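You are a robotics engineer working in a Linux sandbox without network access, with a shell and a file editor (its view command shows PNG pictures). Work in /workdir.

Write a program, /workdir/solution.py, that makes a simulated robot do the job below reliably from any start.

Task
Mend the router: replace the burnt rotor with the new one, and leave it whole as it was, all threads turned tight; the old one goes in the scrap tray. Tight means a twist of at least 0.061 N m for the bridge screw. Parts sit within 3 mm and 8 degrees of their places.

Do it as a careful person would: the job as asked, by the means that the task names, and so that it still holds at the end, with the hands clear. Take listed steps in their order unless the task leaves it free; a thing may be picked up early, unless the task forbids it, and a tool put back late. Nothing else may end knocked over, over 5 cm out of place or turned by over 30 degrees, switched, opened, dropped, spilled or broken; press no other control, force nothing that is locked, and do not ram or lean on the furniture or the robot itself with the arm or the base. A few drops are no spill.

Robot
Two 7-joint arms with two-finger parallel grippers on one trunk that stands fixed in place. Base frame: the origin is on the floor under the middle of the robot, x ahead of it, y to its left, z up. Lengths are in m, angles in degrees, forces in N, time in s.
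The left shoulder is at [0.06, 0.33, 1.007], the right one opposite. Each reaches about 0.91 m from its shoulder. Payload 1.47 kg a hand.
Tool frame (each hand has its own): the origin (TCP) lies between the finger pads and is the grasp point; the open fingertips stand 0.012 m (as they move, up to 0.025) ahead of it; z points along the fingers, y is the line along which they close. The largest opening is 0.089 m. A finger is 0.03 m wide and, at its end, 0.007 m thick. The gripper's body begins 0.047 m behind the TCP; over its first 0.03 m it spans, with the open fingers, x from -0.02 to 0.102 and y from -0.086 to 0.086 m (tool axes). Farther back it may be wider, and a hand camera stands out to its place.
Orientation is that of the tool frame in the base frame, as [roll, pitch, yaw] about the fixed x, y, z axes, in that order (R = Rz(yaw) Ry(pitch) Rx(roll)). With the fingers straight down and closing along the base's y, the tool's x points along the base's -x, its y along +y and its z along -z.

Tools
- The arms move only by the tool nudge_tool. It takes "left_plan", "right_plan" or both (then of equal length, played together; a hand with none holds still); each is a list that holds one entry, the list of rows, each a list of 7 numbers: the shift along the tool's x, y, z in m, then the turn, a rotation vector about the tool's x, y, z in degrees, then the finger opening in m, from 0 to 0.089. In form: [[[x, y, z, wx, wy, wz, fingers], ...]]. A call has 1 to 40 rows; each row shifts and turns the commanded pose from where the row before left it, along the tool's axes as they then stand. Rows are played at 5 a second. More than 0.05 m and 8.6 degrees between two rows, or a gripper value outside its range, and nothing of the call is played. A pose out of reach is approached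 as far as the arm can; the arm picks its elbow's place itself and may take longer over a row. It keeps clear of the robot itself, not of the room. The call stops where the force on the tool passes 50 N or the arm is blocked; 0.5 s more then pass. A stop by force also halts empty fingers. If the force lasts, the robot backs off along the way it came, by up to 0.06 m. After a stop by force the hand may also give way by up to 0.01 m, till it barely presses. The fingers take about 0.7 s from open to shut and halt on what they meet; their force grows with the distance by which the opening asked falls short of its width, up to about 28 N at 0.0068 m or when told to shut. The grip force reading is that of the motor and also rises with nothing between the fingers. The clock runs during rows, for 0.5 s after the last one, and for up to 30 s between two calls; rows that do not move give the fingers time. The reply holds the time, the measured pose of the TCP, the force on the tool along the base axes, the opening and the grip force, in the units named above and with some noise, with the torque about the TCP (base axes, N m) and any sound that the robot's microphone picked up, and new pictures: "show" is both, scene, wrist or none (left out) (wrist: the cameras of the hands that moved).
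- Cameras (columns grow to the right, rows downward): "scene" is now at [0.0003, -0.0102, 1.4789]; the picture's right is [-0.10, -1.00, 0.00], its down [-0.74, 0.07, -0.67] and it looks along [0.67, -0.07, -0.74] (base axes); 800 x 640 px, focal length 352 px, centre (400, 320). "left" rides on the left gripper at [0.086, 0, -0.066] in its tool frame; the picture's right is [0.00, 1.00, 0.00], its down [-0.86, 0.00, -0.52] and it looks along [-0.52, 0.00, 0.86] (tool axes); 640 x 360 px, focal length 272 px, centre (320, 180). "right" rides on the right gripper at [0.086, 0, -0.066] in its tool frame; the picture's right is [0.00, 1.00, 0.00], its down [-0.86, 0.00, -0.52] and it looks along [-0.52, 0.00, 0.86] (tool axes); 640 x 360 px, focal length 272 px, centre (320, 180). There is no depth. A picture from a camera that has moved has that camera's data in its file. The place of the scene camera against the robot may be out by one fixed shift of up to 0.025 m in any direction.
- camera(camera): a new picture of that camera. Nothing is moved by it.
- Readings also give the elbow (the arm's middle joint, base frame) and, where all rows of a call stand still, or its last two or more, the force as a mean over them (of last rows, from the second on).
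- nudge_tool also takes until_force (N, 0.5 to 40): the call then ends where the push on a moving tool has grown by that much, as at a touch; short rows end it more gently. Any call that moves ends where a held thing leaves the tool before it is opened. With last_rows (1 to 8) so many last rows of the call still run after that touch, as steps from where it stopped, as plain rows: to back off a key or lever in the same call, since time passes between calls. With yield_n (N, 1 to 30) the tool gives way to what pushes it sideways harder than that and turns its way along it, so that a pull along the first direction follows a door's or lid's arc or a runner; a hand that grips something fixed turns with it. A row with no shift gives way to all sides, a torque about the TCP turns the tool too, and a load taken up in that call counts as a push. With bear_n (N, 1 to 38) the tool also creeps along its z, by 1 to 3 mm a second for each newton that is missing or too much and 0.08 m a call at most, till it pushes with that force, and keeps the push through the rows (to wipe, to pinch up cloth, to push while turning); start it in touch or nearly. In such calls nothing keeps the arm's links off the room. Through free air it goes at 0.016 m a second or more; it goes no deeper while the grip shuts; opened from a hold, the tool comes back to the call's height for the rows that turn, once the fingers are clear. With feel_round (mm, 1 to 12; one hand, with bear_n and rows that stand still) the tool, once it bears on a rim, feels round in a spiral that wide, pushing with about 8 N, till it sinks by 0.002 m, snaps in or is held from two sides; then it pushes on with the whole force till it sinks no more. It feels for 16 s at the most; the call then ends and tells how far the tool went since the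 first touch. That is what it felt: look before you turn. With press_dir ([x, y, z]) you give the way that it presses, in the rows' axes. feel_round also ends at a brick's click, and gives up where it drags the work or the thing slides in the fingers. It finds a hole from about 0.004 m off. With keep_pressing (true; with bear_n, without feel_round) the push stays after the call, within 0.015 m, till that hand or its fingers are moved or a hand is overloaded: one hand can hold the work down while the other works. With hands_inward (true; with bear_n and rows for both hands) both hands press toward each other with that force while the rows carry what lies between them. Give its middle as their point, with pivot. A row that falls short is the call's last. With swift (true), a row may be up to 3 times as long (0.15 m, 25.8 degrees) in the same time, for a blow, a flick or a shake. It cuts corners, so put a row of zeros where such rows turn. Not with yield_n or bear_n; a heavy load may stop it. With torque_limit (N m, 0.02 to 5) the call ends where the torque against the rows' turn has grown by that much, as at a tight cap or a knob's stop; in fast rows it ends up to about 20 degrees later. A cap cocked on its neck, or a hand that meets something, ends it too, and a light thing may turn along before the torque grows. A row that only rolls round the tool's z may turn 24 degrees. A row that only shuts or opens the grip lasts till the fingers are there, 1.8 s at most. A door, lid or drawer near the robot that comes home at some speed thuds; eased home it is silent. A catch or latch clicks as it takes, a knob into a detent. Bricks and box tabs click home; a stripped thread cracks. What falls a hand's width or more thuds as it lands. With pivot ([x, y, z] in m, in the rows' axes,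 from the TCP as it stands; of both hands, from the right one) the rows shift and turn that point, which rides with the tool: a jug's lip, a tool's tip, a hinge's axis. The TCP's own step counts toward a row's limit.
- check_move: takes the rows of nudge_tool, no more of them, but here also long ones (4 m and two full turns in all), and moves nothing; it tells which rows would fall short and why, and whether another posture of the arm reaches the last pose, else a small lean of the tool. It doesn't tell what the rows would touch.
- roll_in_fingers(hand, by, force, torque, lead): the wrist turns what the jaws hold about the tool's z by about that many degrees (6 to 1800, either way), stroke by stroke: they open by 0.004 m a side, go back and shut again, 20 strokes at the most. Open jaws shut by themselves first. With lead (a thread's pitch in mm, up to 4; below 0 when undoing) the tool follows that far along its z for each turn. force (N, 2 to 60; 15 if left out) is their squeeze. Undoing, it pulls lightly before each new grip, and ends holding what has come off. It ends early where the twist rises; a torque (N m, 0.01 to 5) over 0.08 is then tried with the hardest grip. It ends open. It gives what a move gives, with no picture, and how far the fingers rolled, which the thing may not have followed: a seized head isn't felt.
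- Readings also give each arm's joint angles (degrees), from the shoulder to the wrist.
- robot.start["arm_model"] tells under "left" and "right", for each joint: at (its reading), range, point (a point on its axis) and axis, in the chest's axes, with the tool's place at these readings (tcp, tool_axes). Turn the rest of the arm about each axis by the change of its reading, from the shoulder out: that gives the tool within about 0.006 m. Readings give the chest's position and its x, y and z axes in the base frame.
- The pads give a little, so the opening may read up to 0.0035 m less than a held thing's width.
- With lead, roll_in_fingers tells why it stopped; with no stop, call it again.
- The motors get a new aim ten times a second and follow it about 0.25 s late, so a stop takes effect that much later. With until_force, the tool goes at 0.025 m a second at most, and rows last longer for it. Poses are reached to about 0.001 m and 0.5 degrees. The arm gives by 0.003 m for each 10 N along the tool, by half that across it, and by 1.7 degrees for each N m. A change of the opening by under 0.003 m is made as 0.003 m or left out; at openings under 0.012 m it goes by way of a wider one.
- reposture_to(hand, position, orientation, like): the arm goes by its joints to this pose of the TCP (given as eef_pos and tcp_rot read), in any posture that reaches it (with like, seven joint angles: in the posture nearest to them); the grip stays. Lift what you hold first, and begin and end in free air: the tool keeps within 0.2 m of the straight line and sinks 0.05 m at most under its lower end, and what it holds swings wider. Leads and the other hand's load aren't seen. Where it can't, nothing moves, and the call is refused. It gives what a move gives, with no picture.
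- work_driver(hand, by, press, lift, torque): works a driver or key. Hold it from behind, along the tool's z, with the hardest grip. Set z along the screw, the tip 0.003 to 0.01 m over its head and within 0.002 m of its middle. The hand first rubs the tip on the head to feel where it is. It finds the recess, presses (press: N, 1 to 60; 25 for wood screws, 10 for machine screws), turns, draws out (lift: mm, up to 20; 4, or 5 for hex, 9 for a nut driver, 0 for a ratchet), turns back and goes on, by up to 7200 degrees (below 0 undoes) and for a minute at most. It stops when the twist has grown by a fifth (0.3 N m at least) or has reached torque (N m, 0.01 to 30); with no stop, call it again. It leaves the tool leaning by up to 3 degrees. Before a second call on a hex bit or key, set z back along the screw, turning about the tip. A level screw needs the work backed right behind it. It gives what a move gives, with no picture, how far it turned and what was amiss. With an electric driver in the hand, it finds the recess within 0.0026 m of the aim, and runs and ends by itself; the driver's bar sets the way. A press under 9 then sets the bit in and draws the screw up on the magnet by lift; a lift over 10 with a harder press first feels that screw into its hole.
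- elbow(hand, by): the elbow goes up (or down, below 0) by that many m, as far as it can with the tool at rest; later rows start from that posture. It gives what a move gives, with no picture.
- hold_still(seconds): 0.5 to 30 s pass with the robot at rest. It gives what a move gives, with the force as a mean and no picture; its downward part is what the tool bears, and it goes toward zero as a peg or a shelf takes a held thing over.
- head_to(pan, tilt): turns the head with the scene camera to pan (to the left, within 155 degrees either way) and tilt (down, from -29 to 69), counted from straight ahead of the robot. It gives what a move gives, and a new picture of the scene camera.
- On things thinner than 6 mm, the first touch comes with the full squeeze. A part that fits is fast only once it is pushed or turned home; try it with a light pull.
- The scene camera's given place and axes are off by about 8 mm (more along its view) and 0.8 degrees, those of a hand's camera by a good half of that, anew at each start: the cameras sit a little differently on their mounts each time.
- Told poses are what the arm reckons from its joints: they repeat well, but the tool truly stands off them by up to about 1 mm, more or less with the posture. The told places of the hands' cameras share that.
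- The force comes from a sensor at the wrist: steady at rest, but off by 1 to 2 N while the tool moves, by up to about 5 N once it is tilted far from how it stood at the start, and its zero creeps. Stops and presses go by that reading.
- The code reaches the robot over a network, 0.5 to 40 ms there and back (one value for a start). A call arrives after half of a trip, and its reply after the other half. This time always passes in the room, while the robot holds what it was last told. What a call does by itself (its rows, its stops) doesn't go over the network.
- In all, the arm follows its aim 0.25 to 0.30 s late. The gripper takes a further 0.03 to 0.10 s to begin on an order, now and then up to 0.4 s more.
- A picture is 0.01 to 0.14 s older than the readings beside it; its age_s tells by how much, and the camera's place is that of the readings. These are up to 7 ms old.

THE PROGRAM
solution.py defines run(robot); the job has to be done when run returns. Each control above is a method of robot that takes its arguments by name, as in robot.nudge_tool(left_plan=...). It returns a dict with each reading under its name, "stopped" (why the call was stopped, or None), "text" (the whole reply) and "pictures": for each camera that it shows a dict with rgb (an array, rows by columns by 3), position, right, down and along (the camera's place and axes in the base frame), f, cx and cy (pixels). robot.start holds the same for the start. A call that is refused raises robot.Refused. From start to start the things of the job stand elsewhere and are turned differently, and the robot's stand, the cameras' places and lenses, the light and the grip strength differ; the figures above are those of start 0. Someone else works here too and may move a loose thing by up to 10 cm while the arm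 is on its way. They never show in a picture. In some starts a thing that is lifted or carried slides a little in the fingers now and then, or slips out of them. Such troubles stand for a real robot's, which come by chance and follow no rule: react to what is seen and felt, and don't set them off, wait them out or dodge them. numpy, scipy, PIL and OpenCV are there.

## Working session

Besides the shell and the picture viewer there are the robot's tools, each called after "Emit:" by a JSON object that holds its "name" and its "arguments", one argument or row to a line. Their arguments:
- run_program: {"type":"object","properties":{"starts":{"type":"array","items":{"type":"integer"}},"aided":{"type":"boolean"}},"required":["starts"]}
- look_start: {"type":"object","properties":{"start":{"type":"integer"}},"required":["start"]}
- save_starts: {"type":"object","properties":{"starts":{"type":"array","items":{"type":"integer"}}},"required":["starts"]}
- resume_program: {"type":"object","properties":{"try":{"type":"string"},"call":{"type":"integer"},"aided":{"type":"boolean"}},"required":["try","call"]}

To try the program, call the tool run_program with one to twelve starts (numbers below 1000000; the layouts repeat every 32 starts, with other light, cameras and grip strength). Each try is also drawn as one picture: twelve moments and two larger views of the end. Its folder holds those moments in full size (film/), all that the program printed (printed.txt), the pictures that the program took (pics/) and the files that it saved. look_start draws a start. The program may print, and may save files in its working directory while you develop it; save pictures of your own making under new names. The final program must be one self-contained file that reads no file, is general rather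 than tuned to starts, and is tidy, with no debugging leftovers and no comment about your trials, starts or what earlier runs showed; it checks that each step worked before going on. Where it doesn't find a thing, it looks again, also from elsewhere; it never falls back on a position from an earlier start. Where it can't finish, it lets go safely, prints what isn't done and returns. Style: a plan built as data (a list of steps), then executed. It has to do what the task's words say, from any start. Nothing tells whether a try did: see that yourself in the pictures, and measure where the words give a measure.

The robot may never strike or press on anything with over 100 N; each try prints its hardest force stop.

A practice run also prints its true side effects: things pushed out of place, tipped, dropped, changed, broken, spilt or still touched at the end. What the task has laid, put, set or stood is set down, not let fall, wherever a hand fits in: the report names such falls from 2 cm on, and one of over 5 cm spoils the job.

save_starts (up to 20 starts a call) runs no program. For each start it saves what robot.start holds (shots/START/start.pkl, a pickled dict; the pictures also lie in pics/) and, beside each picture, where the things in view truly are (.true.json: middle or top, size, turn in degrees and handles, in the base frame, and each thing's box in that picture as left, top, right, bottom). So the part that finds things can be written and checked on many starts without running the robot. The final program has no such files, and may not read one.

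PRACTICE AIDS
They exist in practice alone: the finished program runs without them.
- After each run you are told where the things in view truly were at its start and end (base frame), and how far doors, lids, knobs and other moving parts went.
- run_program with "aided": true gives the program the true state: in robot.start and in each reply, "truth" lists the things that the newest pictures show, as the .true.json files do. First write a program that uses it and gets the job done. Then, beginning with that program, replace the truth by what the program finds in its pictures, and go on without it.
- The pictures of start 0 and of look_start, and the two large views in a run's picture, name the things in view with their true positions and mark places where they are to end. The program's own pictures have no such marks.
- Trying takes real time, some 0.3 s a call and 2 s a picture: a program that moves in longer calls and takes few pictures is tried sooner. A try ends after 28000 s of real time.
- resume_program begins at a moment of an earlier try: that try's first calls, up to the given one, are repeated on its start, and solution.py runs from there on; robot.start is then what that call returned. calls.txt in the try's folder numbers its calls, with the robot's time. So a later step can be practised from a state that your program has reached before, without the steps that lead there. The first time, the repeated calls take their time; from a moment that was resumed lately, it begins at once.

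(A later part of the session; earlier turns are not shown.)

```bash
cd /workdir && wc -l src/*.py && cat src/a_base.py src/b_vision.py
```

```text
  209 src/a_base.py
  206 src/b_vision.py
  179 src/c_hand.py
  657 src/d_job.py
 1251 total
"""Mends the router: swaps its burnt rotor for the new one and builds it up again.

The left hand takes the router apart and puts it together; the right hand tightens the bridge
screws with the hex driver. Shapes are in millimetres, everything else in metres and degrees.
A frame is a 4 x 4 matrix; a hand's pose is [x, y, z, yaw, lean].
"""
from contextlib import suppress
from dataclasses import dataclass
from itertools import product

import cv2
import numpy as np
from scipy.ndimage import map_coordinates, maximum_filter
from scipy.spatial.transform import Rotation


class Trouble(Exception):
    """A step did not work out."""


# ---------------------------------------------------------------- geometry

MM = 0.001
UP = np.array([0.0, 0.0, 1.0])
LEVEL = np.array([1.0, 1.0, 0.0])
SAME = np.eye(4)


def heading(yaw):
    return np.array([np.cos(np.radians(yaw)), np.sin(np.radians(yaw)), 0.0])


def bearing(vector):
    return np.degrees(np.arctan2(vector[1], vector[0]))


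def nearest(angle, to, period=360):
    return angle + period * round((to - angle) / period)


def frame(point=(0, 0, 0), turn=(0, 0, 0)):
    """The frame at a point, turned by a rotation vector."""
    matrix = np.eye(4)
    matrix[:3, :3] = cv2.Rodrigues(np.radians(np.array(turn, float)))[0]
    matrix[:3, 3] = point
    return matrix


def upright(point, yaw=0.0):
    return frame(point, yaw * UP)


def apply(matrix, points):
    return np.asarray(points, float) @ matrix[:3, :3].T + matrix[:3, 3]


def origin(matrix):
    return matrix[:3, 3].copy()


def yaw_of(matrix, near=160, period=360):
    return nearest(bearing(matrix[:3, 1]) - 90, near, period)


def toppled(matrix):
    return matrix[2, 2] < 0.7


def inverse(matrix):
    return np.linalg.inv(matrix)


def moved(place, change, about):
    """The place after a change that is given in a frame riding with it."""
    return place @ about @ change @ inverse(about)


def pose(point, yaw, lean=0.0):
    """Fingers down at lean 0; the camera sits behind the yaw's heading, a lean tips the fingers along it."""
    return np.array([*point, yaw, lean], float)


def raised(goal, height):
    return goal + np.r_[height * UP, 0, 0]


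def tool_frame(goal):
    return upright(goal[:3], goal[3]) @ frame(turn=(0, 180 - goal[4], 0))


def pose_with(local, point, yaw, lean=0.0):
    """The pose that brings a point of the tool frame to a point in the room."""
    return pose(point - apply(tool_frame(pose((0, 0, 0), yaw, lean)), local), yaw, lean)


# ---------------------------------------------------------------- the things

def box(half_x, half_y, bottom, top, x=0, y=0, corner=0.3):
    return corner, x, y, half_x, half_y, bottom, top


def cylinder(radius, bottom, top, x=0, y=0):
    return box(radius, radius, bottom, top, x, y, radius)


def lifted(shape, height):
    return [(*solid[:5], solid[5] + height, solid[6] + height) for solid in shape]


def circle(radius, count=8):
    return [radius * heading(360 * i / count)[:2] for i in range(count)]


def lying(along, height, tilt=90):
    """The frame of a toppled thing, with the point of its axis that is so far along at a height over the origin."""
    return frame(height * MM * UP, (tilt, 0, 0)) @ frame(-along * MM * UP)


BOTH = (-1, 1)


@dataclass(eq=False)
class Thing:
    """Its frame has the origin at its foot, and y along the line on which the fingers close on it."""
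    name: str
    shape: list
    marks: list          # (colour, weight, height, spots): what it looks like from afar
    radius: float
    period: int = 0      # turn after which it looks the same; 0 if it is round
    postures: tuple = (SAME,)      # its frame over the bench as it stands, and as it lies when it has toppled
    seat: float = 0.0    # height of its foot over the bench when it is in its place
    grip: float = 0.0    # height of the grip over its foot
    depth: float = 0.0   # how far ahead of the TCP the pads take it
    width: float = 0.0
    pull: float = 5.0    # N that it may take to lift it
    entry: float = 0.0   # height over its seat from which on it can catch
    guided: float = 0.0  # height over its seat under which it is guided, and may be pushed
    home: float = 0.003  # height over its seat under which nothing else can stop it

    @property
    def height(self):
        return max(solid[6] for solid in self.shape) * MM

    def grip_point(self, place):
        return apply(place, self.grip * UP)

    def posture_at(self, place):
        return self.postures[-1] if toppled(place) else self.postures[0]


SCREW_SPAN = 0.023
BASE = ([box(61.7, 50, 0, 7.2, corner=5), cylinder(41, 7.2, 30.3), cylinder(32.9, 30.3, 78)]
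        + [cylinder(4.1, 7.7, 8.7, 52 * i, 40 * j) for i in BOTH for j in BOTH])
HOUSING = BASE + [cylinder(29.1, 78, 83)] + [cylinder(5.1, 83, 112, 23 * i) for i in BOTH]
ROTOR_SHAPE = [cylinder(3.9, 0, 119), cylinder(12, 18, 29), cylinder(17.1, 29, 67), cylinder(13.7, 67, 69),
               cylinder(11.3, 83, 99.3)]
ROTOR = dict(radius=0.018, seat=0.010, grip=0.091, depth=0.017, width=0.0228, pull=8, entry=0.074, guided=0.06, home=0.007)

CAP = Thing('cap', [cylinder(32.9, 0.6, 51.5), cylinder(30, 51.5, 57.7), cylinder(20, 57.7, 73.6)],
            [('green', 1, 20, circle(24)), ('green', 1, 60, circle(14)), ('green', -1, 40, circle(70))],
            radius=0.034, postures=(SAME, lying(35, 33)), seat=0.078, grip=0.030, depth=0.010, width=0.066, pull=30,
            entry=0.052, guided=0.02, home=0.015)
BRIDGE = Thing('bridge', [box(28.1, 9.2, 6, 13.3, corner=6), cylinder(11.9, 6, 22.4), cylinder(9.4, 22.4, 22.4),
                          cylinder(4.3, 22.4, 22.4)],
               [('grey', 1, 22, circle(8)), ('bench', -1, 13, [(x, y) for x in (-24, -16, 16, 24) for y in (-5, 5)]),
                ('bench', 1, 8, circle(48))],
               radius=0.028, period=180, postures=(SAME, lying(11, 11, 76)), seat=0.107, grip=0.014, depth=0.016, width=0.024,
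               entry=0.018)
RING = Thing('brush ring', [cylinder(28.9, 0, 9.5), cylinder(14.7, 9.5, 9.5)]
             + [box(5.9, 7.1, 9.5, 22.2, 0, 21 * i) for i in BOTH],
             [('grey', 1, 9, [(15 * i, 15 * j) for i in BOTH for j in BOTH]), ('brass', 1, 21, [(0, -21), (0, 21)]),
              ('bench', 0.5, 5, circle(50))],
             radius=0.03, period=180, seat=0.084, grip=0.016, depth=0.0145, width=0.056,
             entry=0.028, guided=0.0255, home=0.008)
NEW_ROTOR = Thing('new rotor', ROTOR_SHAPE,
                  [('copper', 1, 73, circle(5, 4)), ('copper', 1, 92, circle(5, 4)), ('copper', -1, 85, circle(40)),
                   ('copper', -0.5, 10, circle(20))], postures=(SAME, lying(82, 17)), **ROTOR)
OLD_ROTOR = Thing('burnt rotor', ROTOR_SHAPE,
                  [('black', 1, height, circle(5, 4)) for height in (24, 46, 70, 92)]
                  + [('black', -1, height, circle(30)) for height in (5, 58, 111)], postures=(SAME, lying(58, 19)), **ROTOR)
ROTORS = NEW_ROTOR, OLD_ROTOR
DRIVER = Thing('driver', [cylinder(2, 0, 46), cylinder(9.5, 46, 52), cylinder(12, 52, 107.5)],
               [('yellow', 1, 60, circle(5, 4)), ('yellow', 1, 100, circle(5, 4)), ('yellow', -1, 80, circle(35))],
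               radius=0.014, postures=(frame(0.014 * UP), lying(80, 12)), seat=0.014, grip=0.084, depth=0.008, width=0.025,
               entry=0.032, guided=0.04, home=0.015)
TRAY = Thing('scrap tray', [box(84, 44, 0, 28, corner=6)],
             [('red', 1, 16, [(x, y) for x in range(-72, 73, 24) for y in (-32, 0, 32)]),
              ('red', -1, 16, [(x, 62 * i) for x in (-60, 0, 60) for i in BOTH] + [(-102, 0), (102, 0)])],
             radius=0.095, period=180)
BODY = Thing('housing', HOUSING, [], radius=0.045)
ROUTER = Thing('router', BASE + lifted(CAP.shape, CAP.seat / MM),
               [('green', 1, 115, circle(18)), ('blue', 1, 7, [(x * i, 36 * j) for x in (44, 54) for i in BOTH for j in BOTH]),
                ('blue', -0.5, 7, [(x, 62 * j) for x in (-45, 45) for j in BOTH]), ('green', -1, 115, circle(70))],
               radius=0.045, period=180)

# Middle and spread of log(red / green), log(blue / green) and log(green), counted from the bench's.
COLOURS = {
    'bench': ((0, 0, 0), (0.08, 0.07, 0.7)),
    'green': ((-0.03, -0.5, 0), (0.13, 0.2, 0.9)),
    'blue': ((-0.03, 0.32, -0.35), (0.13, 0.12, 0.7)),
    'red': ((1.1, 0.04, -0.75), (0.35, 0.17, 0.9)),
    'copper': ((0.65, -0.42, -0.4), (0.22, 0.2, 0.9)),
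    'brass': ((0.48, -0.58, -0.1), (0.17, 0.2, 0.8)),
    'yellow': ((0.52, -1.2, -0.1), (0.25, 0.4, 0.9)),
    'grey': ((0.21, 0.1, 0.2), (0.09, 0.11, 0.7)),
    'black': ((0.25, 0.05, -1.3), (0.25, 0.25, 0.6)),
}


# ---------------------------------------------------------------- seeing

def hidden(shape, points, eye, skin=0.2):
    """Which points the shape hides from the eye, all in the shape's frame."""
    rays = eye - points + 1e-9
    out = np.zeros(len(points), bool)
    for corner, x, y, half_x, half_y, bottom, top in shape:
        if top > bottom:
            starts = points - (x, y, (bottom + top) / 2)
            half = np.array([half_x, half_y, (top - bottom) / 2]) - skin
            near, far = np.sort([(-half - starts) / rays, (half - starts) / rays], axis=0)
            near, far = np.maximum(near.max(1), 0), far.min(1)
            hit = near < far
            probes = starts[hit, :2] + np.linspace(near[hit], far[hit], 12)[..., None] * rays[hit, :2]
            beyond = np.maximum(np.abs(probes) - (half_x - corner, half_y - corner), 0)
            out[hit] |= np.linalg.norm(beyond, axis=2).min(0) < corner - skin
    return out


def outline(shape, eye, gap=1.5):
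    """Points and tangents of the shape's edges that the eye sees, in the shape's frame."""
    angles = (np.arange(65) + 0.5) * np.pi / 32
    normals = np.c_[np.cos(angles), np.sin(angles)]
    lines = []
    for corner, x, y, half_x, half_y, bottom, top in shape:
        rim = (x, y) + np.sign(normals) * (half_x - corner, half_y - corner) + corner * normals
        front = ((eye[:2] - rim) * normals).sum(1) > 0
        sides = ((rim[1:] + rim[:-1]) / 2)[front[1:] != front[:-1]]
        run = np.r_[0, np.linalg.norm(np.diff(rim, axis=0), axis=1).cumsum()]
        marks = np.linspace(0, run[-1], max(16, int(run[-1] / gap)))
        rim = np.c_[np.interp(marks, run, rim[:, 0]), np.interp(marks, run, rim[:, 1])]
        lines += [np.c_[rim, np.full(len(rim), z)] for z in {bottom, top}]
        lines += [np.linspace((*side, bottom), (*side, top), int((top - bottom) / gap) + 1) for side in sides]
    points = np.vstack([(line[1:] + line[:-1]) / 2 for line in lines])
    tangents = np.vstack([line[1:] - line[:-1] for line in lines])
    seen = ~hidden(shape, points, eye)
    return points[seen], tangents[seen]


def sample(image, pixels):
    """The image's channels at the pixels; NaN outside it."""
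    spots = pixels.reshape(-1, 2)[:, ::-1].T
    channels = [map_coordinates(image[..., c], spots, order=1, cval=np.nan) for c in range(image.shape[2])]
    return np.stack(channels, -1).reshape(*pixels.shape[:-1], image.shape[2])


class Picture:
    """A hand camera's picture. The mount is the camera's true frame in its told one, shared by its pictures."""

    def __init__(self, shot, mount, screens):
        self.rgb, self.mount, self.screens = shot['rgb'], mount, screens
        self.told = frame(shot['position'])
        self.told[:3, :3] = Rotation.from_matrix(np.array([shot['right'], shot['down'], shot['along']]).T).as_matrix()
        self.focal, self.middle = shot['f'], np.array([shot['cx'], shot['cy']]) - 0.5
        rgb = self.rgb.astype(np.float32)
        self.smooth = cv2.GaussianBlur(np.sqrt(rgb + 4), (0, 0), 0.7)
        dx, dy = (cv2.Sobel(cv2.GaussianBlur(self.smooth, (0, 0), 0.8), -1, *order) / 8 for order in ((1, 0), (0, 1)))
        xx, yy, xy = (dx * dx).sum(2), (dy * dy).sum(2), (dx * dy).sum(2)
        self.grain = np.dstack([xx - yy, 2 * xy]) / (xx + yy + 0.06)[..., None]
        red, green, blue = cv2.split(np.log(cv2.GaussianBlur(rgb, (0, 0), 0.8) + 6))
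        tint = np.dstack([red - green, blue - green, green])
        bench = (tint[..., 0] < -0.1) & (np.abs(tint[..., 1] + 0.15) < 0.25)
        self.tint = tint - (np.median(tint[bench], 0) if bench.any() else (-0.2, -0.15, 5))

    @property
    def eye(self):
        return origin(self.told @ self.mount)

    def project(self, points, mount=None):
        local = apply(inverse(self.told @ (self.mount if mount is None else mount)), points)
        return local[:, :2] / np.maximum(local[:, 2:], MM) * self.focal + self.middle

    def shows(self, points):
        """Which points lie in the picture and behind nothing that is known."""
        pixels = self.project(points)
        shown = ((pixels > 3) & (pixels < np.array(self.rgb.shape[1::-1]) - 4)).all(1)
        for shape, place in self.screens:
            local = inverse(place)
            shown[shown] = ~hidden(shape, apply(local, points[shown]) / MM, apply(local, self.eye) / MM)
        return shown

    def likeness(self, colour, points):
        """How well the points' pixels have the colour, from 0 to 1; NaN where they are not shown."""
        middle, spread = COLOURS[colour]
        off = (((sample(self.tint, self.project(points)) - middle) / spread) ** 2).sum(1)
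        return np.where(self.shows(points), np.exp(-off ** 2 / 8), np.nan)

    def contour(self, shape, place):
        """The shape's visible edge points (m, in its frame), with their pixels and normals."""
        points, tangents = outline(shape, apply(inverse(place), self.eye) / MM)
        shown = self.shows(apply(place, points * MM))
        points, tangents = points[shown] * MM, tangents[shown] * MM
        pixels = self.project(apply(place, points))
        along = self.project(apply(place, points + 0.1 * tangents)) - pixels
        return points, pixels, along[:, ::-1] * (1, -1) / (np.linalg.norm(along, axis=1, keepdims=True) + 1e-9)

    def best_shift(self, pixels, normals, reach):
        """The shift of a contour that lays it best on the picture's edges, and the support that it has there."""
        shifts = np.array(list(product(range(-reach, reach + 1), repeat=2)))
        stride = len(pixels) // 400 + 1
        spots = np.round(pixels[::stride]).astype(int) + shifts[:, None]
        spots = np.clip(spots, 0, np.array(self.rgb.shape[1::-1]) - 1)
        nx, ny = normals[::stride].T
        support = np.einsum('spc,pc->s', self.grain[spots[..., 1], spots[..., 0]], np.c_[nx * nx - ny * ny, 2 * nx * ny])
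        return shifts[support.argmax()], support.max() * stride

    def nearest_edges(self, pixels, normals, reach):
        """For each contour pixel the edge next to it along its normal, and a weight for that edge's strength."""
        steps = np.arange(-reach - 1, reach + 1.1, 0.5)
        profile = sample(self.smooth, pixels[:, None] + steps[:, None] * normals[:, None])
        slope = np.nan_to_num(np.linalg.norm(profile[:, 2:] - profile[:, :-2], axis=2))
        steps, before, top, after = steps[2:-2], slope[:, :-2], slope[:, 1:-1], slope[:, 2:]
        peaks = np.where((top > before) & (top >= after), top, 0)
        best = np.arange(len(peaks)), (np.sqrt(peaks) * np.exp(-(steps / reach) ** 2)).argmax(1)
        offset = steps[best[1]] + 0.25 * (after - before)[best] / np.maximum((2 * top - before - after)[best], 1e-6)
        return pixels + np.clip(offset, -reach, reach)[:, None] * normals, np.clip(peaks[best] / 0.6 - 0.3, 0, 1)


def support(shape, place, pictures, reach=0):
    """The share of the shape's visible contour that lies on edges of the pictures."""
    contours = [(picture, *picture.contour(shape, place)[1:]) for picture in pictures]
    found = sum(picture.best_shift(pixels, normals, reach)[1] for picture, pixels, normals in contours)
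    return found / (sum(len(pixels) for _, pixels, _ in contours) + 30)


def fit(shape, place, pictures, slack, reach=8, about=SAME, mount_slack=(0,) * 6):
    """Lays a shape's contour on the pictures' edges and returns its frame.

    slack is how far it may be off along (mm) and round (degrees) the axes of the frame about, which rides with it.
    With mount_slack the camera's mount is put right, too.
    """
    slack = np.r_[slack, mount_slack]
    mount, first_mount = pictures[0].mount, pictures[0].mount.copy()
    free = np.eye(12)[slack > 0] * slack

    def frames(change):
        x = change @ free
        return moved(place, frame(x[:3] * MM, x[3:6]), about), first_mount @ frame(x[6:9] * MM, x[9:])

    def misses(change):
        laid, mounted = frames(change)
        return np.concatenate([((picture.project(apply(laid, points), mounted) - edges) * normals).sum(1) * weights
                               for picture, points, normals, edges, weights in matches])

    change = np.zeros(len(free))
    for wide, narrow in ((reach, 4), (reach // 2, 3), (0, 3), (0, 2), (0, 2)):
        matches = []
        for picture in pictures:
            points, pixels, normals = picture.contour(shape, frames(change)[0])
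            shift = picture.best_shift(pixels, normals, wide)[0]
            matches.append((picture, points, normals, *picture.nearest_edges(pixels + shift, normals, narrow)))
        miss = misses(change)
        slopes = np.array([(misses(change + 1e-3 * unit) - miss) / 1e-3 for unit in np.eye(len(free))]).T
        step = np.zeros(len(free))
        for scale in (wide + narrow, narrow, *[narrow / 5] * 5):
            weighted = slopes.T * 0.5 / (1 + ((miss + slopes @ step) / scale) ** 2)
            step = -np.linalg.solve(weighted @ slopes + np.eye(len(free)), weighted @ miss + change)
        change = change + step
        mount[:] = frames(change)[1]
    return frames(change)[0]


def best_of(shape, guesses, pictures, reach):
    return max(guesses, key=lambda place: support(shape, place, pictures, reach))


CELL = 0.004


def colour_map(colour, pictures, grid):
    """How well the pictures agree on a colour at each point of a grid."""
    seen = np.array([picture.likeness(colour, grid.reshape(-1, 3)) for picture in pictures])
    return (np.nansum(seen, 0) / (np.isfinite(seen).sum(0) + 0.3)).reshape(grid.shape[:2])


def bench_grid(middle, half):
    ticks = np.arange(-half, half, CELL)
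    return np.stack(np.meshgrid(ticks, ticks, [0.0], indexing='ij'), -1)[:, :, 0] + middle


def find(thing, pictures, middle, half, posture=SAME):
    """The frame of a thing that rests within half of middle, by its colours and then its edges; or None."""
    grid, layers = bench_grid(middle, half + 0.1), {}
    yaws = np.arange(0, 360 if toppled(posture) else thing.period or 1, 7.5)
    scores = np.zeros((len(yaws), *grid.shape[:2]))
    for colour, weight, height, spots in thing.marks:
        for point in apply(posture, [(x * MM, y * MM, height * MM) for x, y in spots]):
            layer = colour, round(point[2], 3)
            if layer not in layers:
                layers[layer] = colour_map(colour, pictures, grid + point * UP)
            for score, yaw in zip(scores, yaws):
                cells = np.round(apply(upright((0, 0, 0), yaw), point)[:2] / CELL).astype(int)
                score += weight / len(spots) * np.roll(layers[layer], -cells, (0, 1))
    best = scores.max(0) / sum(max(mark[1], 0) for mark in thing.marks)
    best[np.abs(grid - middle).max(2) > half] = 0
    peaks = np.argwhere((best == maximum_filter(best, 9)) & (best > max(0.25, 0.6 * best.max())))
    found = []
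    for i, j in sorted(peaks, key=lambda cell: -best[tuple(cell)])[:4]:
        likely = yaws[scores[:, i, j] > 0.6 * scores[:, i, j].max()]
        guess = best_of(thing.shape, [upright(grid[i, j], yaw) @ posture for yaw in likely], pictures, 8)
        place = fit(thing.shape, guess, pictures, (10, 10, 0, 0, 0, 10), about=inverse(posture))
        found.append((best[i, j], support(thing.shape, place, pictures, 4), place))
    found = [entry for entry in found if entry[1] > 0.2]
    return max(found, key=lambda entry: entry[0] * entry[1])[2] if found else None
```

```bash
cd /workdir && cat src/c_hand.py
```

```text
# ---------------------------------------------------------------- moving

WIDE, SHUT = 0.089, 0.0
FINGER = 0.025       # from the TCP to the tips of shut fingers


def finger_shape(opening):
    return [box(17, 14, -60, 27, 0, i * (opening / MM / 2 + 13)) for i in BOTH]


def hand_balls(opening):
    """Balls (x, y, z, radius; mm, tool frame) that cover the fingers, the gripper, its camera and the wrist."""
    half = opening / MM / 2
    return np.array([(x, i * (half + out), z, 9) for i in BOTH for x in (-7, 7) for z, out in ((17, 2), (0, 4))]
                    + [(0, i * (half + 14), -24, 18) for i in BOTH] + [(0, y, -56, 22) for y in range(-64, 65, 32)]
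                    + [(x, 0, -68, 25) for x in (45, 80)] + [(0, 0, z, 55) for z in range(-260, -120, 40)])


def distance(shape, points):
    """How far the points are from a shape, in its frame."""
    gaps = []
    for corner, x, y, half_x, half_y, bottom, top in shape:
        beyond = np.maximum(np.abs(points[:, :2] - (x, y)) - (half_x - corner, half_y - corner), 0)
        aside = np.maximum(np.linalg.norm(beyond, axis=1) - corner, 0)
        gaps.append(np.hypot(aside, points[:, 2] - np.clip(points[:, 2], bottom, top)))
    return np.min(gaps, 0)


def pads_frame(thing, held):
    """In the tool's frame: midway between the pads, with z along the held thing and y along the closing line."""
    foot, axis = origin(held), held[:3, 2]
    middle = foot + axis * (axis @ (thing.depth * UP - foot))
    return frame(middle * (1, 0, 1), (0, np.degrees(np.arctan2(axis[0], axis[2])), 0))


class Hand:
    """One arm. Rows count from the pose last commanded, so it keeps that pose: as goal and as the frame aim."""

    def __init__(self, robot, side):
        self.robot, self.side, self.reply = robot, side, robot.start
        sign = 1 if side == 'left' else -1
        self.shoulder = np.array([0.06, 0.33 * sign, 1.007])
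        self.middle_yaw = 160 * sign
        self.rest = pose((0.3, 0.42 * sign - 0.04, 1.08), 0)
        self.mount = self.close_mount = np.eye(4)      # the camera's, for the bench and for the load
        self.load = self.held = None                   # the carried thing, and its frame in the tool's
        self.opening, self.heard = WIDE, ''
        self.goal = pose(self.position, self.middle_yaw + sign * self.read('joint angles')[6])
        self.resync()

    def read(self, name):
        return np.array(self.reply[f'{self.side}_{name}'], float)

    @property
    def position(self):
        return self.read('eef_pos')

    @property
    def tool(self):
        return frame(self.position, Rotation.from_euler('xyz', self.read('tcp_rot'), True).as_rotvec(True))

    @property
    def carried(self):
        return self.tool @ self.held

    @property
    def hang(self):
        """How far the fingers or the load may reach down under the TCP."""
        return max(0.04, np.linalg.norm(origin(self.held)) if self.load else 0)

    @property
    def upright_lean(self):
        """The lean at which the load stands upright."""
        across, _, along = self.held[:3, 2]
        return np.degrees(np.arctan2(-across, -along))

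    def carry_pose(self, point, yaw):
        """The pose that stands the load upright on a point."""
        return pose_with(origin(self.held), point, nearest(yaw, self.middle_yaw), self.upright_lean)

    def offset(self, place):
        """Where the load's foot is in a frame."""
        return origin(inverse(place) @ self.carried)

    def resync(self):
        self.aim = self.tool
        yaw, fingers = yaw_of(self.aim, self.goal[3]), self.aim[:3, 2]
        self.goal = pose(self.position, yaw, np.degrees(np.arctan2(fingers @ heading(yaw), -fingers[2])))

    def spare_reach(self, goal):
        """How much farther the arm could stretch at this pose."""
        x, y, z = apply(inverse(tool_frame(goal)), self.shoulder)
        return 0.645 - np.hypot(np.hypot(x, y) - 0.076, z + 0.247)

    def ease(self, goals):
        """Zero for poses well within the arm's reach and the wrist's turn, and less the more they strain it."""
        spares = [min(self.spare_reach(goal), (172 - abs(goal[3] - self.middle_yaw)) * MM) for goal in goals]
        return 3 * min(min(spares) - 0.01, 0)

    def within_reach(self, goal, spare=0.0):
        """The pose, drawn in toward the shoulder as far as the reach asks for."""
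        inward = np.r_[heading(bearing(self.shoulder - goal[:3])), 0, 0]
        poses = (goal + way * inward for way in np.arange(0, 0.4, MM))
        return next((near for near in poses if self.spare_reach(near) >= spare), goal)

    def row(self, goal, opening=None):
        self.goal = goal
        self.opening = self.opening if opening is None else opening
        step = inverse(self.aim) @ tool_frame(goal)
        shift, turn = origin(step).round(4), Rotation.from_matrix(step[:3, :3]).as_rotvec(True).round(2)
        self.aim = self.aim @ frame(shift, turn)
        return [*shift.tolist(), *turn.tolist(), float(self.opening)]

    def rows(self, goal, step):
        """Rows along the straight way to the goal, drawn in where it leaves the reach."""
        way = goal - self.goal
        count = int(np.linalg.norm(way[:3]) / step + np.linalg.norm(way[3:]) / 8.3 - 1e-6) + 1
        spare = min(self.spare_reach(self.goal), self.spare_reach(goal), 0.01) - MM
        return [self.row(self.within_reach(between, spare)) for between in np.linspace(self.goal, goal, count + 1)[1:]]

    def play(self, rows, **options):
        """Plays the rows and tells whether a touch that was asked for ended them."""
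        for first in range(0, len(rows), 40):
            try:
                self.reply = self.robot.nudge_tool(**{f'{self.side}_plan': [rows[first:first + 40]]}, **options)
                stop = self.reply['stopped']
            except self.robot.Refused as refusal:
                stop = f'refused: {refusal}'
            self.heard += str(self.reply.get('heard') or '')
            if stop and 'as much as was asked' in stop:
                return True
            if stop:
                self.resync()
                raise Trouble(stop)
            if self.load and self.read('opening') < 0.003:
                raise Trouble(f'the {self.load.name} has slipped from the fingers')
        return False

    def move(self, *goals, step=0.04, still=1):
        for _ in range(2):
            rows = [row for goal in goals for row in self.rows(goal, step)]
            self.play(rows + [self.row(self.goal) for _ in range(still)])
            if np.linalg.norm(apply(self.tool - self.aim, 0.1 * np.eye(4, 3)), axis=1).max() < 0.004:
                return
            self.resync()
            goals = goals[-1:]
        raise Trouble(f'the {self.side} hand fell short of its goal')

    def settle(self):
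        """At rest in free air, the readings take out what error has crept into the aim."""
        self.aim[:3, 3] += 0.3 * (self.position - origin(self.aim))

    def rise_to(self, goal):
        """The pose straight over the present one that is at least as high as the goal."""
        return self.within_reach(raised(self.goal, max(goal[2] - self.goal[2], 0)))

    def feel(self, rise, force, step=MM):
        """Goes straight up or down till the force has grown by so much, and tells whether it has."""
        touched = self.play(self.rows(raised(self.goal, rise), step), until_force=force)
        if touched:
            self.goal = raised(self.goal, self.position[2] - self.goal[2])
            self.aim[2, 3] = self.goal[2]
        return touched

    def fingers(self, opening):
        """Opens or shuts the fingers and returns the opening that they reach."""
        self.play([self.row(self.goal, opening) for _ in range(4)])
        return self.read('opening')

    def let_go(self, gap=0.018):
        self.load = None
        self.fingers(min(self.read('opening') + gap, WIDE))

    def look(self, screens=(), mount=None):
        shot = self.robot.camera(camera=self.side)['pictures'][self.side]
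        fingers = finger_shape(self.read('opening')), self.tool
        return Picture(shot, self.mount if mount is None else mount, [fingers, *screens])
```

```bash
cd /workdir && sed -n 1,330p src/d_job.py
```

```text
# ---------------------------------------------------------------- the job

BENCH = 0.74
SURVEY = [pose((x, y, 1.08), 9, 15)
          for x, y in ((0.42, 0.22), (0.42, -0.08), (0.3, 0.07), (0.55, 0.1), (0.42, 0.45), (0.3, -0.25))]
PLATE = 0.1203       # from the bench to the top of the bridge's plate
HEAD = 0.0047        # from there to the top of a screw that is home
PITCH = 0.0007
SCREW_GAP = 0.013    # the opening that clears a screw's head
SWING = 48           # how far the driver is turned to either side
TIGHT = 0.16         # N m
SUNK = 0.00055       # a tip that lies so much under a screw's top is in its socket's mouth
SENSOR = 0.14        # from the TCP back to the wrist's force sensor
TRIES = 8


class Search:
    """Where a hole may lie, given where it was missed."""

    def __init__(self, spread, tolerance):
        ticks = np.arange(-20, 21) * 0.2 * MM
        self.spots = np.stack(np.meshgrid(ticks, ticks, [0.0], indexing='ij'), -1)[:, :, 0]
        self.odds = (1 + ((self.spots[..., :2] / spread) ** 2).sum(2) / 4) ** -3
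        self.tolerance = tolerance
        self.aim, self.drift = np.zeros(3), np.zeros(3)      # the drift is how far the hand lands off its aim

    def next(self):
        """Where to aim next."""
        chance = cv2.GaussianBlur(self.odds, (0, 0), self.tolerance / (0.4 * MM))
        self.aim = self.spots.reshape(-1, 3)[chance.argmax()] - self.drift
        return self.aim

    def missed(self, spot):
        away = np.linalg.norm(self.spots[..., :2] - spot[:2], axis=2)
        self.odds *= 1 - 0.8 * np.exp(-(away / self.tolerance) ** 4)
        self.drift += 0.4 * ((spot - self.aim) * LEVEL - self.drift)


class Job:
    """What is known of the bench, and the steps. Each step starts from what is known, so it can be tried anew."""

    def __init__(self, robot):
        self.left, self.right = Hand(robot, 'left'), Hand(robot, 'right')
        self.places = {}      # the frame of each thing that rests somewhere
        self.traces = {}      # the point where a thing was last, when it has gone from there
        self.seats = {}       # the frame of each part, and of the driver, when it is in its place
        self.screws = {}      # for each side, the point where its screw enters the bridge
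        self.overview = []

    # ------------------------------------------------------------ the lie of the land

    @property
    def router(self):
        return self.places[BODY]

    def set_router(self, place, parts):
        self.places[BODY] = place
        self.seats.update({part: place @ frame(part.seat * UP) for part in (OLD_ROTOR, NEW_ROTOR, RING, BRIDGE, CAP)})
        self.places.update({part: self.seats[part] for part in parts})

    def on_bench(self, point):
        return point * LEVEL + origin(self.router) * UP

    def hand_for(self, thing):
        return self.right if thing is DRIVER else self.left

    def scenery(self, *without):
        loads = {hand.load: hand.carried for hand in (self.left, self.right) if hand.load}
        return [(thing.shape, place) for thing, place in {**self.places, **loads}.items() if thing not in without]

    def room(self, goal, opening, *without):
        """The gap between a hand at this pose and the things around."""
        balls = hand_balls(opening)
        middles = apply(tool_frame(goal), balls[:, :3] * MM)
        return MM * min((distance(shape, apply(inverse(place), middles) / MM) - balls[:, 3]).min()
                        for shape, place in self.scenery(*without))

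    def free_spot(self, thing):
        """A point of bare bench, in easy reach and away from the other things."""
        grid = bench_grid(origin(self.router), 0.3)
        bare = colour_map('bench', self.overview, grid) > 0.35
        space = cv2.distanceTransform(np.pad(bare, 1).astype(np.uint8), cv2.DIST_L2, 5)[1:-1, 1:-1] * CELL
        spots = grid[space > thing.radius + 0.025]
        for shape, place in self.scenery(thing):
            spots = spots[distance(shape, apply(inverse(place), spots + 0.01 * UP) / MM) * MM > thing.radius + 0.045]
        wish = apply(self.router, (0.1, 0.13, 0))
        for spot in spots[np.linalg.norm(spots - wish, axis=1).argsort()][::5]:
            goal = pose(spot + (thing.grip + thing.depth) * UP, yaw_of(self.router))
            if self.left.spare_reach(raised(goal, 0.2)) > 0.01 and self.room(goal, WIDE, thing) > 0.03:
                return spot
        raise Trouble(f'there is no free spot for the {thing.name}')

    def travel(self, hand, goal):
        """Takes the hand over everything to a pose high above the goal."""
        tops = [origin(place)[2] + thing.height for thing, place in self.places.items() if not toppled(place)]
        clear = max([BENCH + 0.13, *tops]) + hand.hang
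        ends = []
        for end in (hand.goal, goal):
            poses = [raised(end, clear + margin - end[2]) for margin in np.linspace(0.04, 0.012, 8)]
            ends.append(next((high for high in poses if hand.spare_reach(high) > 0), hand.within_reach(poses[-1])))
        hand.move(*ends[int(hand.goal[2] > ends[0][2]):], still=2)
        hand.settle()

    def withdraw(self, *hands):
        for hand in hands or (self.left, self.right):
            if not np.allclose(hand.goal, hand.rest):
                hand.move(hand.rise_to(raised(hand.rest, -0.1)), hand.rest)

    # ------------------------------------------------------------ finding things

    def look_round(self, point, *without):
        """Pictures of a point of the bench from four sides."""
        hand, pictures = self.left, []
        self.withdraw(self.right)
        for yaw, lean, back in ((10, 25, 0.08), (100, 0, 0), (190, 0, 0), (280, 20, 0.07)):
            view = hand.within_reach(pose(point + (0.175 + hand.hang) * UP - back * heading(yaw), yaw, lean), 0.01)
            hand.move(hand.rise_to(view), view, still=2)
            pictures.append(hand.look(self.scenery(*without)))
        return pictures

    def survey(self):
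        """Finds the router from afar and then from close by, which also puts the camera's mount right."""
        hand, pictures = self.left, []
        self.places.clear()
        self.withdraw(self.right)
        for view in SURVEY:
            hand.move(view, still=2)
            pictures.append(hand.look())
            place = find(ROUTER, pictures, (0.62, 0.05, BENCH), 0.25) if len(pictures) > 1 else None
            if place is not None:
                break
        else:
            raise Trouble('the router is not to be seen')
        pictures += self.look_round(origin(place))
        place = fit(ROUTER.shape, upright(origin(place), yaw_of(place, 90, 180)), pictures, (10, 10, 5, 0, 0, 5), 20,
                    mount_slack=(4, 4, 4, 0.5, 0.5, 0.5))
        self.set_router(place, (OLD_ROTOR, RING, BRIDGE, CAP))
        for picture in pictures:
            picture.screens.append((ROUTER.shape, place))
        self.overview = pictures
        for thing in (NEW_ROTOR, TRAY, DRIVER):
            self.traces[thing] = origin(place)
            found = find(thing, pictures, origin(place), 0.36, thing.postures[0])
            self.places[thing] = self.locate(thing) if found is None else found
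        rack = origin(self.places[DRIVER])
        self.places[DRIVER] = self.seats[DRIVER] = upright(rack, bearing(origin(place) - self.right.shoulder) - 180)

    def locate(self, thing):
        """Looks for a thing that has gone: over its seat and on the bench, standing or toppled."""
        for shift in [(0, 0), *circle(0.15, 4)]:
            point = self.on_bench(self.traces[thing] + (*shift, 0))
            pictures = self.look_round(point, TRAY)
            guesses = [find(thing, pictures, point, 0.25, posture) for posture in thing.postures]
            if thing in self.seats:
                stack = [frame(rise * UP) @ self.seats[thing] for rise in np.arange(0, thing.entry + 0.004, 0.002)]
                guesses.append(best_of(thing.shape, stack, pictures, 1))
            guesses = [guess for guess in guesses if guess is not None]
            askew = [fit(thing.shape, guess, pictures, (3, 3, 3, 6, 6, thing.period / 60)) for guess in guesses]
            scores = [support(thing.shape, place, pictures, 1) - doubt
                      for places, doubt in ((guesses, 0), (askew, 0.03)) for place in places]
            if max(scores, default=0) > 0.25:
                return (guesses + askew)[np.argmax(scores)]
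        raise Trouble(f'the {thing.name} is not to be seen')

    def lose(self, thing):
        self.traces[thing] = origin(self.places.pop(thing))

    def rests(self, thing):
        """Whether a thing is out of the hand; one that has gone is looked for."""
        if thing not in self.places and self.hand_for(thing).load is not thing:
            self.places[thing] = self.locate(thing)
        return thing in self.places

    def off_seat(self, thing):
        """How far a resting thing is to the side of its seat, and over it."""
        x, y, z = origin(inverse(self.seats[thing]) @ self.places[thing])
        return np.hypot(x, y), z

    def refind(self, thing, half):
        """Looks whether a thing still lies on the bench where it was, and notes where it is."""
        last, posture = self.places[thing], thing.posture_at(self.places[thing])
        ground = last @ inverse(posture)
        place = find(thing, [self.left.look(self.scenery(thing))], self.on_bench(origin(ground)), half, posture)
        if place is None:
            self.lose(thing)
            raise Trouble(f'the {thing.name} has gone')
        if not toppled(place):
            place = upright(origin(place), yaw_of(place, yaw_of(last), 180) if thing.period else yaw_of(last))
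        way = np.linalg.norm(thing.grip_point(place - last)[:2])
        if way > 0.003 or thing is NEW_ROTOR:
            self.places[thing] = place
        if way > 0.012:
            raise Trouble(f'the {thing.name} has moved')

    # ------------------------------------------------------------ taking things

    def grip_pose(self, thing, place, yaw, lean):
        """The pose that has the pads on a thing, with the fingertips over the bench."""
        point, tilt = thing.grip_point(place), np.radians(lean)
        tips = point[2] - (FINGER - thing.depth) * np.cos(tilt) - 0.015 * abs(np.sin(tilt))
        goal = pose_with(thing.depth * UP, point, nearest(yaw, self.hand_for(thing).middle_yaw), lean)
        return raised(goal, max(origin(self.router)[2] + 0.002 - tips, 0))

    def approach(self, thing):
        """The pose in which to take a thing where it rests."""
        hand, place = self.hand_for(thing), self.places[thing]
        stands = [(place, 0), (frame(0.12 * UP) @ place, 0)]      # where it is to be reached, and at what turn
        if toppled(place):
            top = bearing(place[:3, 2])
            ways = [(top, -60), (top, -45), (top, -30), (top + 180, 30), (top + 180, 20)]
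        elif thing is DRIVER:
            ways = [(yaw_of(self.seats[DRIVER]), lean) for lean in range(-20, -65, -5)]
            stands += [(self.head(side), SWING * i) for side in BOTH for i in BOTH]
        elif thing not in ROTORS:
            ways = [(yaw_of(place), 0), (yaw_of(place) + 180, 0)]
        elif self.off_seat(thing)[0] < 0.02:
            ways = [(yaw_of(self.router), 0)]
        else:
            turns = sorted(range(-90, 200, 15), key=abs)
            ways = [(yaw_of(self.router) + turn, lean) for lean in (0, 12, 24, 36) for turn in turns]

        def merit(number):
            yaw, lean = ways[number]
            goals = [self.grip_pose(thing, stand, yaw + turn, lean) for stand, turn in stands]
            return hand.ease(goals) + min(self.room(goals[0], thing.width + 0.02, thing), 0.025) - 0.015 * number / len(ways)

        return self.grip_pose(thing, place, *ways[max(range(len(ways)), key=merit)])

    def take(self, thing):
        """Gets a thing into the hand from wherever it is, lifts it clear and returns that hand."""
        hand = self.hand_for(thing)
        if not self.rests(thing):
            return hand
        self.withdraw(self.left if hand is self.right else self.right)
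        fallen, loose = toppled(self.places[thing]), hand is self.left and self.off_seat(thing)[0] > 0.06
        width = 2 * thing.radius if fallen and thing.period else thing.width
        hover = 0.03 + thing.height - thing.grip
        hand.opening = min(width + 0.02, WIDE)
        self.travel(hand, self.approach(thing))
        if loose:
            self.refind(thing, 0.13)
        hand.move(raised(self.approach(thing), hover), still=2)
        if loose:
            self.refind(thing, 0.02)
            hand.move(raised(self.approach(thing), hover - 0.003))
        self.grasp(hand, thing, width)
        self.lift(hand, max(thing.entry + 0.008, 0.05))
        if fallen and thing not in ROTORS:
            self.put_down(hand)
            return self.take(thing)
        return hand

    def grasp(self, hand, thing, width):
        """Comes down round a thing and shuts the fingers on it; a picture then tells how it looks in the hand."""
        place, goal = self.places[thing], self.approach(thing)
        self.lose(thing)
        if hand.feel(goal[2] - hand.goal[2], 3, 3 * MM):
            raise Trouble(f'the fingers met something on their way round the {thing.name}')
        if abs(hand.fingers(SHUT) - width) > 0.003:
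            raise Trouble(f'the fingers did not get the {thing.name}')
        held = inverse(hand.tool) @ place
        pads = pads_frame(thing, held)
        local = inverse(pads) @ held
        hand.load, hand.held = thing, pads @ upright(origin(local) * UP, nearest(0, yaw_of(local), 90))
        hand.heard, hand.close_mount = '', hand.mount.copy()
        if hand is self.left:
            picture = hand.look(self.scenery(thing), hand.close_mount)
            fit(thing.shape, hand.carried, [picture], (0,) * 6, mount_slack=(2, 2, 2, 0, 0, 0))

    def lift(self, hand, height):
        """Draws the load up; where it catches, eases it down and tries again a little to the side."""
        thing, start = hand.load, hand.goal
        search, axes = Search((1.2 * MM, 0.4 * MM), 0.8 * MM), upright((0, 0, 0), start[3])
        for _ in range(12):
            if not hand.feel(start[2] + height - hand.goal[2], thing.pull, 4 * MM):
                return
            search.missed(apply(inverse(axes), hand.position - start[:3]))
            eased = raised(start, max(hand.goal[2] - start[2] - 0.004, 0))
            hand.move(raised(hand.goal, eased[2] - hand.goal[2]), eased + np.r_[apply(axes, search.next()), 0, 0])
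        hand.feel(start[2] - hand.goal[2], 4)
        hand.let_go()
        raise Trouble(f'the {thing.name} does not come free')

    def look_in_hand(self, hand):
        """Follows a load that has slid or swivelled between the pads."""
        if hand is self.right:
            return
        thing, place, picture = hand.load, hand.carried, hand.look(self.scenery(hand.load), hand.close_mount)
        pads = inverse(hand.held) @ pads_frame(thing, hand.held)
        swivels = range(-90, 91, 5) if thing in ROTORS else (0,)
        guesses = [moved(place, frame(turn=(0, swivel, 0)) @ frame(slide * MM * UP), pads)
                   for slide in range(-24, 7, 3) for swivel in swivels]
        seen = fit(thing.shape, best_of(thing.shape, guesses, [picture], 1), [picture], (0, 0, 2, 0, 2, 0), 2, pads)
        change = inverse(place @ pads) @ seen @ pads
        better = support(thing.shape, seen, [picture]) > support(thing.shape, place, [picture])
        if better and abs(change[0, 2]) > 0.05:
            hand.held = inverse(hand.tool) @ seen
        elif better and abs(change[2, 3]) > 0.0015:
            hand.held = hand.held @ frame(change[2, 3] * UP)

    # ------------------------------------------------------------ putting things

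    def release(self, hand, place):
        """Lets go of the load, and makes sure by a picture that it stays there."""
        thing = hand.load
        self.places[thing] = place
        hand.let_go()
        hand.move(raised(hand.goal, 0.05), step=0.02, still=2)
        if support(thing.shape, place, [hand.look(self.scenery(thing))], 4 if hand is self.left else 12) < 0.25:
            self.lose(thing)
            raise Trouble(f'the {thing.name} did not stay where it was put')

    def carrying_yaw(self, hand, point):
        """The hand's yaw, along the router's, that stands the load on a point within reach and as it stood at first."""
        def merit(yaw):
            goal = hand.carry_pose(point + (hand.load.entry + 0.03) * UP, yaw)
            as_before = (tool_frame(goal) @ hand.held)[:3, 1] @ seat[:3, 1]
            return hand.ease([goal]) + 1e-3 * as_before

        seat = self.seats[hand.load]
        return max((yaw_of(seat), yaw_of(seat) + 180), key=merit)

    def put_down(self, hand):
        """Stands the load on the bench, or the driver in its rack."""
        if hand.load is DRIVER:
            return self.put_in(DRIVER)
        spot = self.free_spot(hand.load)
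        yaw = self.carrying_yaw(hand, spot)
        self.travel(hand, hand.carry_pose(spot, yaw))
        self.look_in_hand(hand)
```

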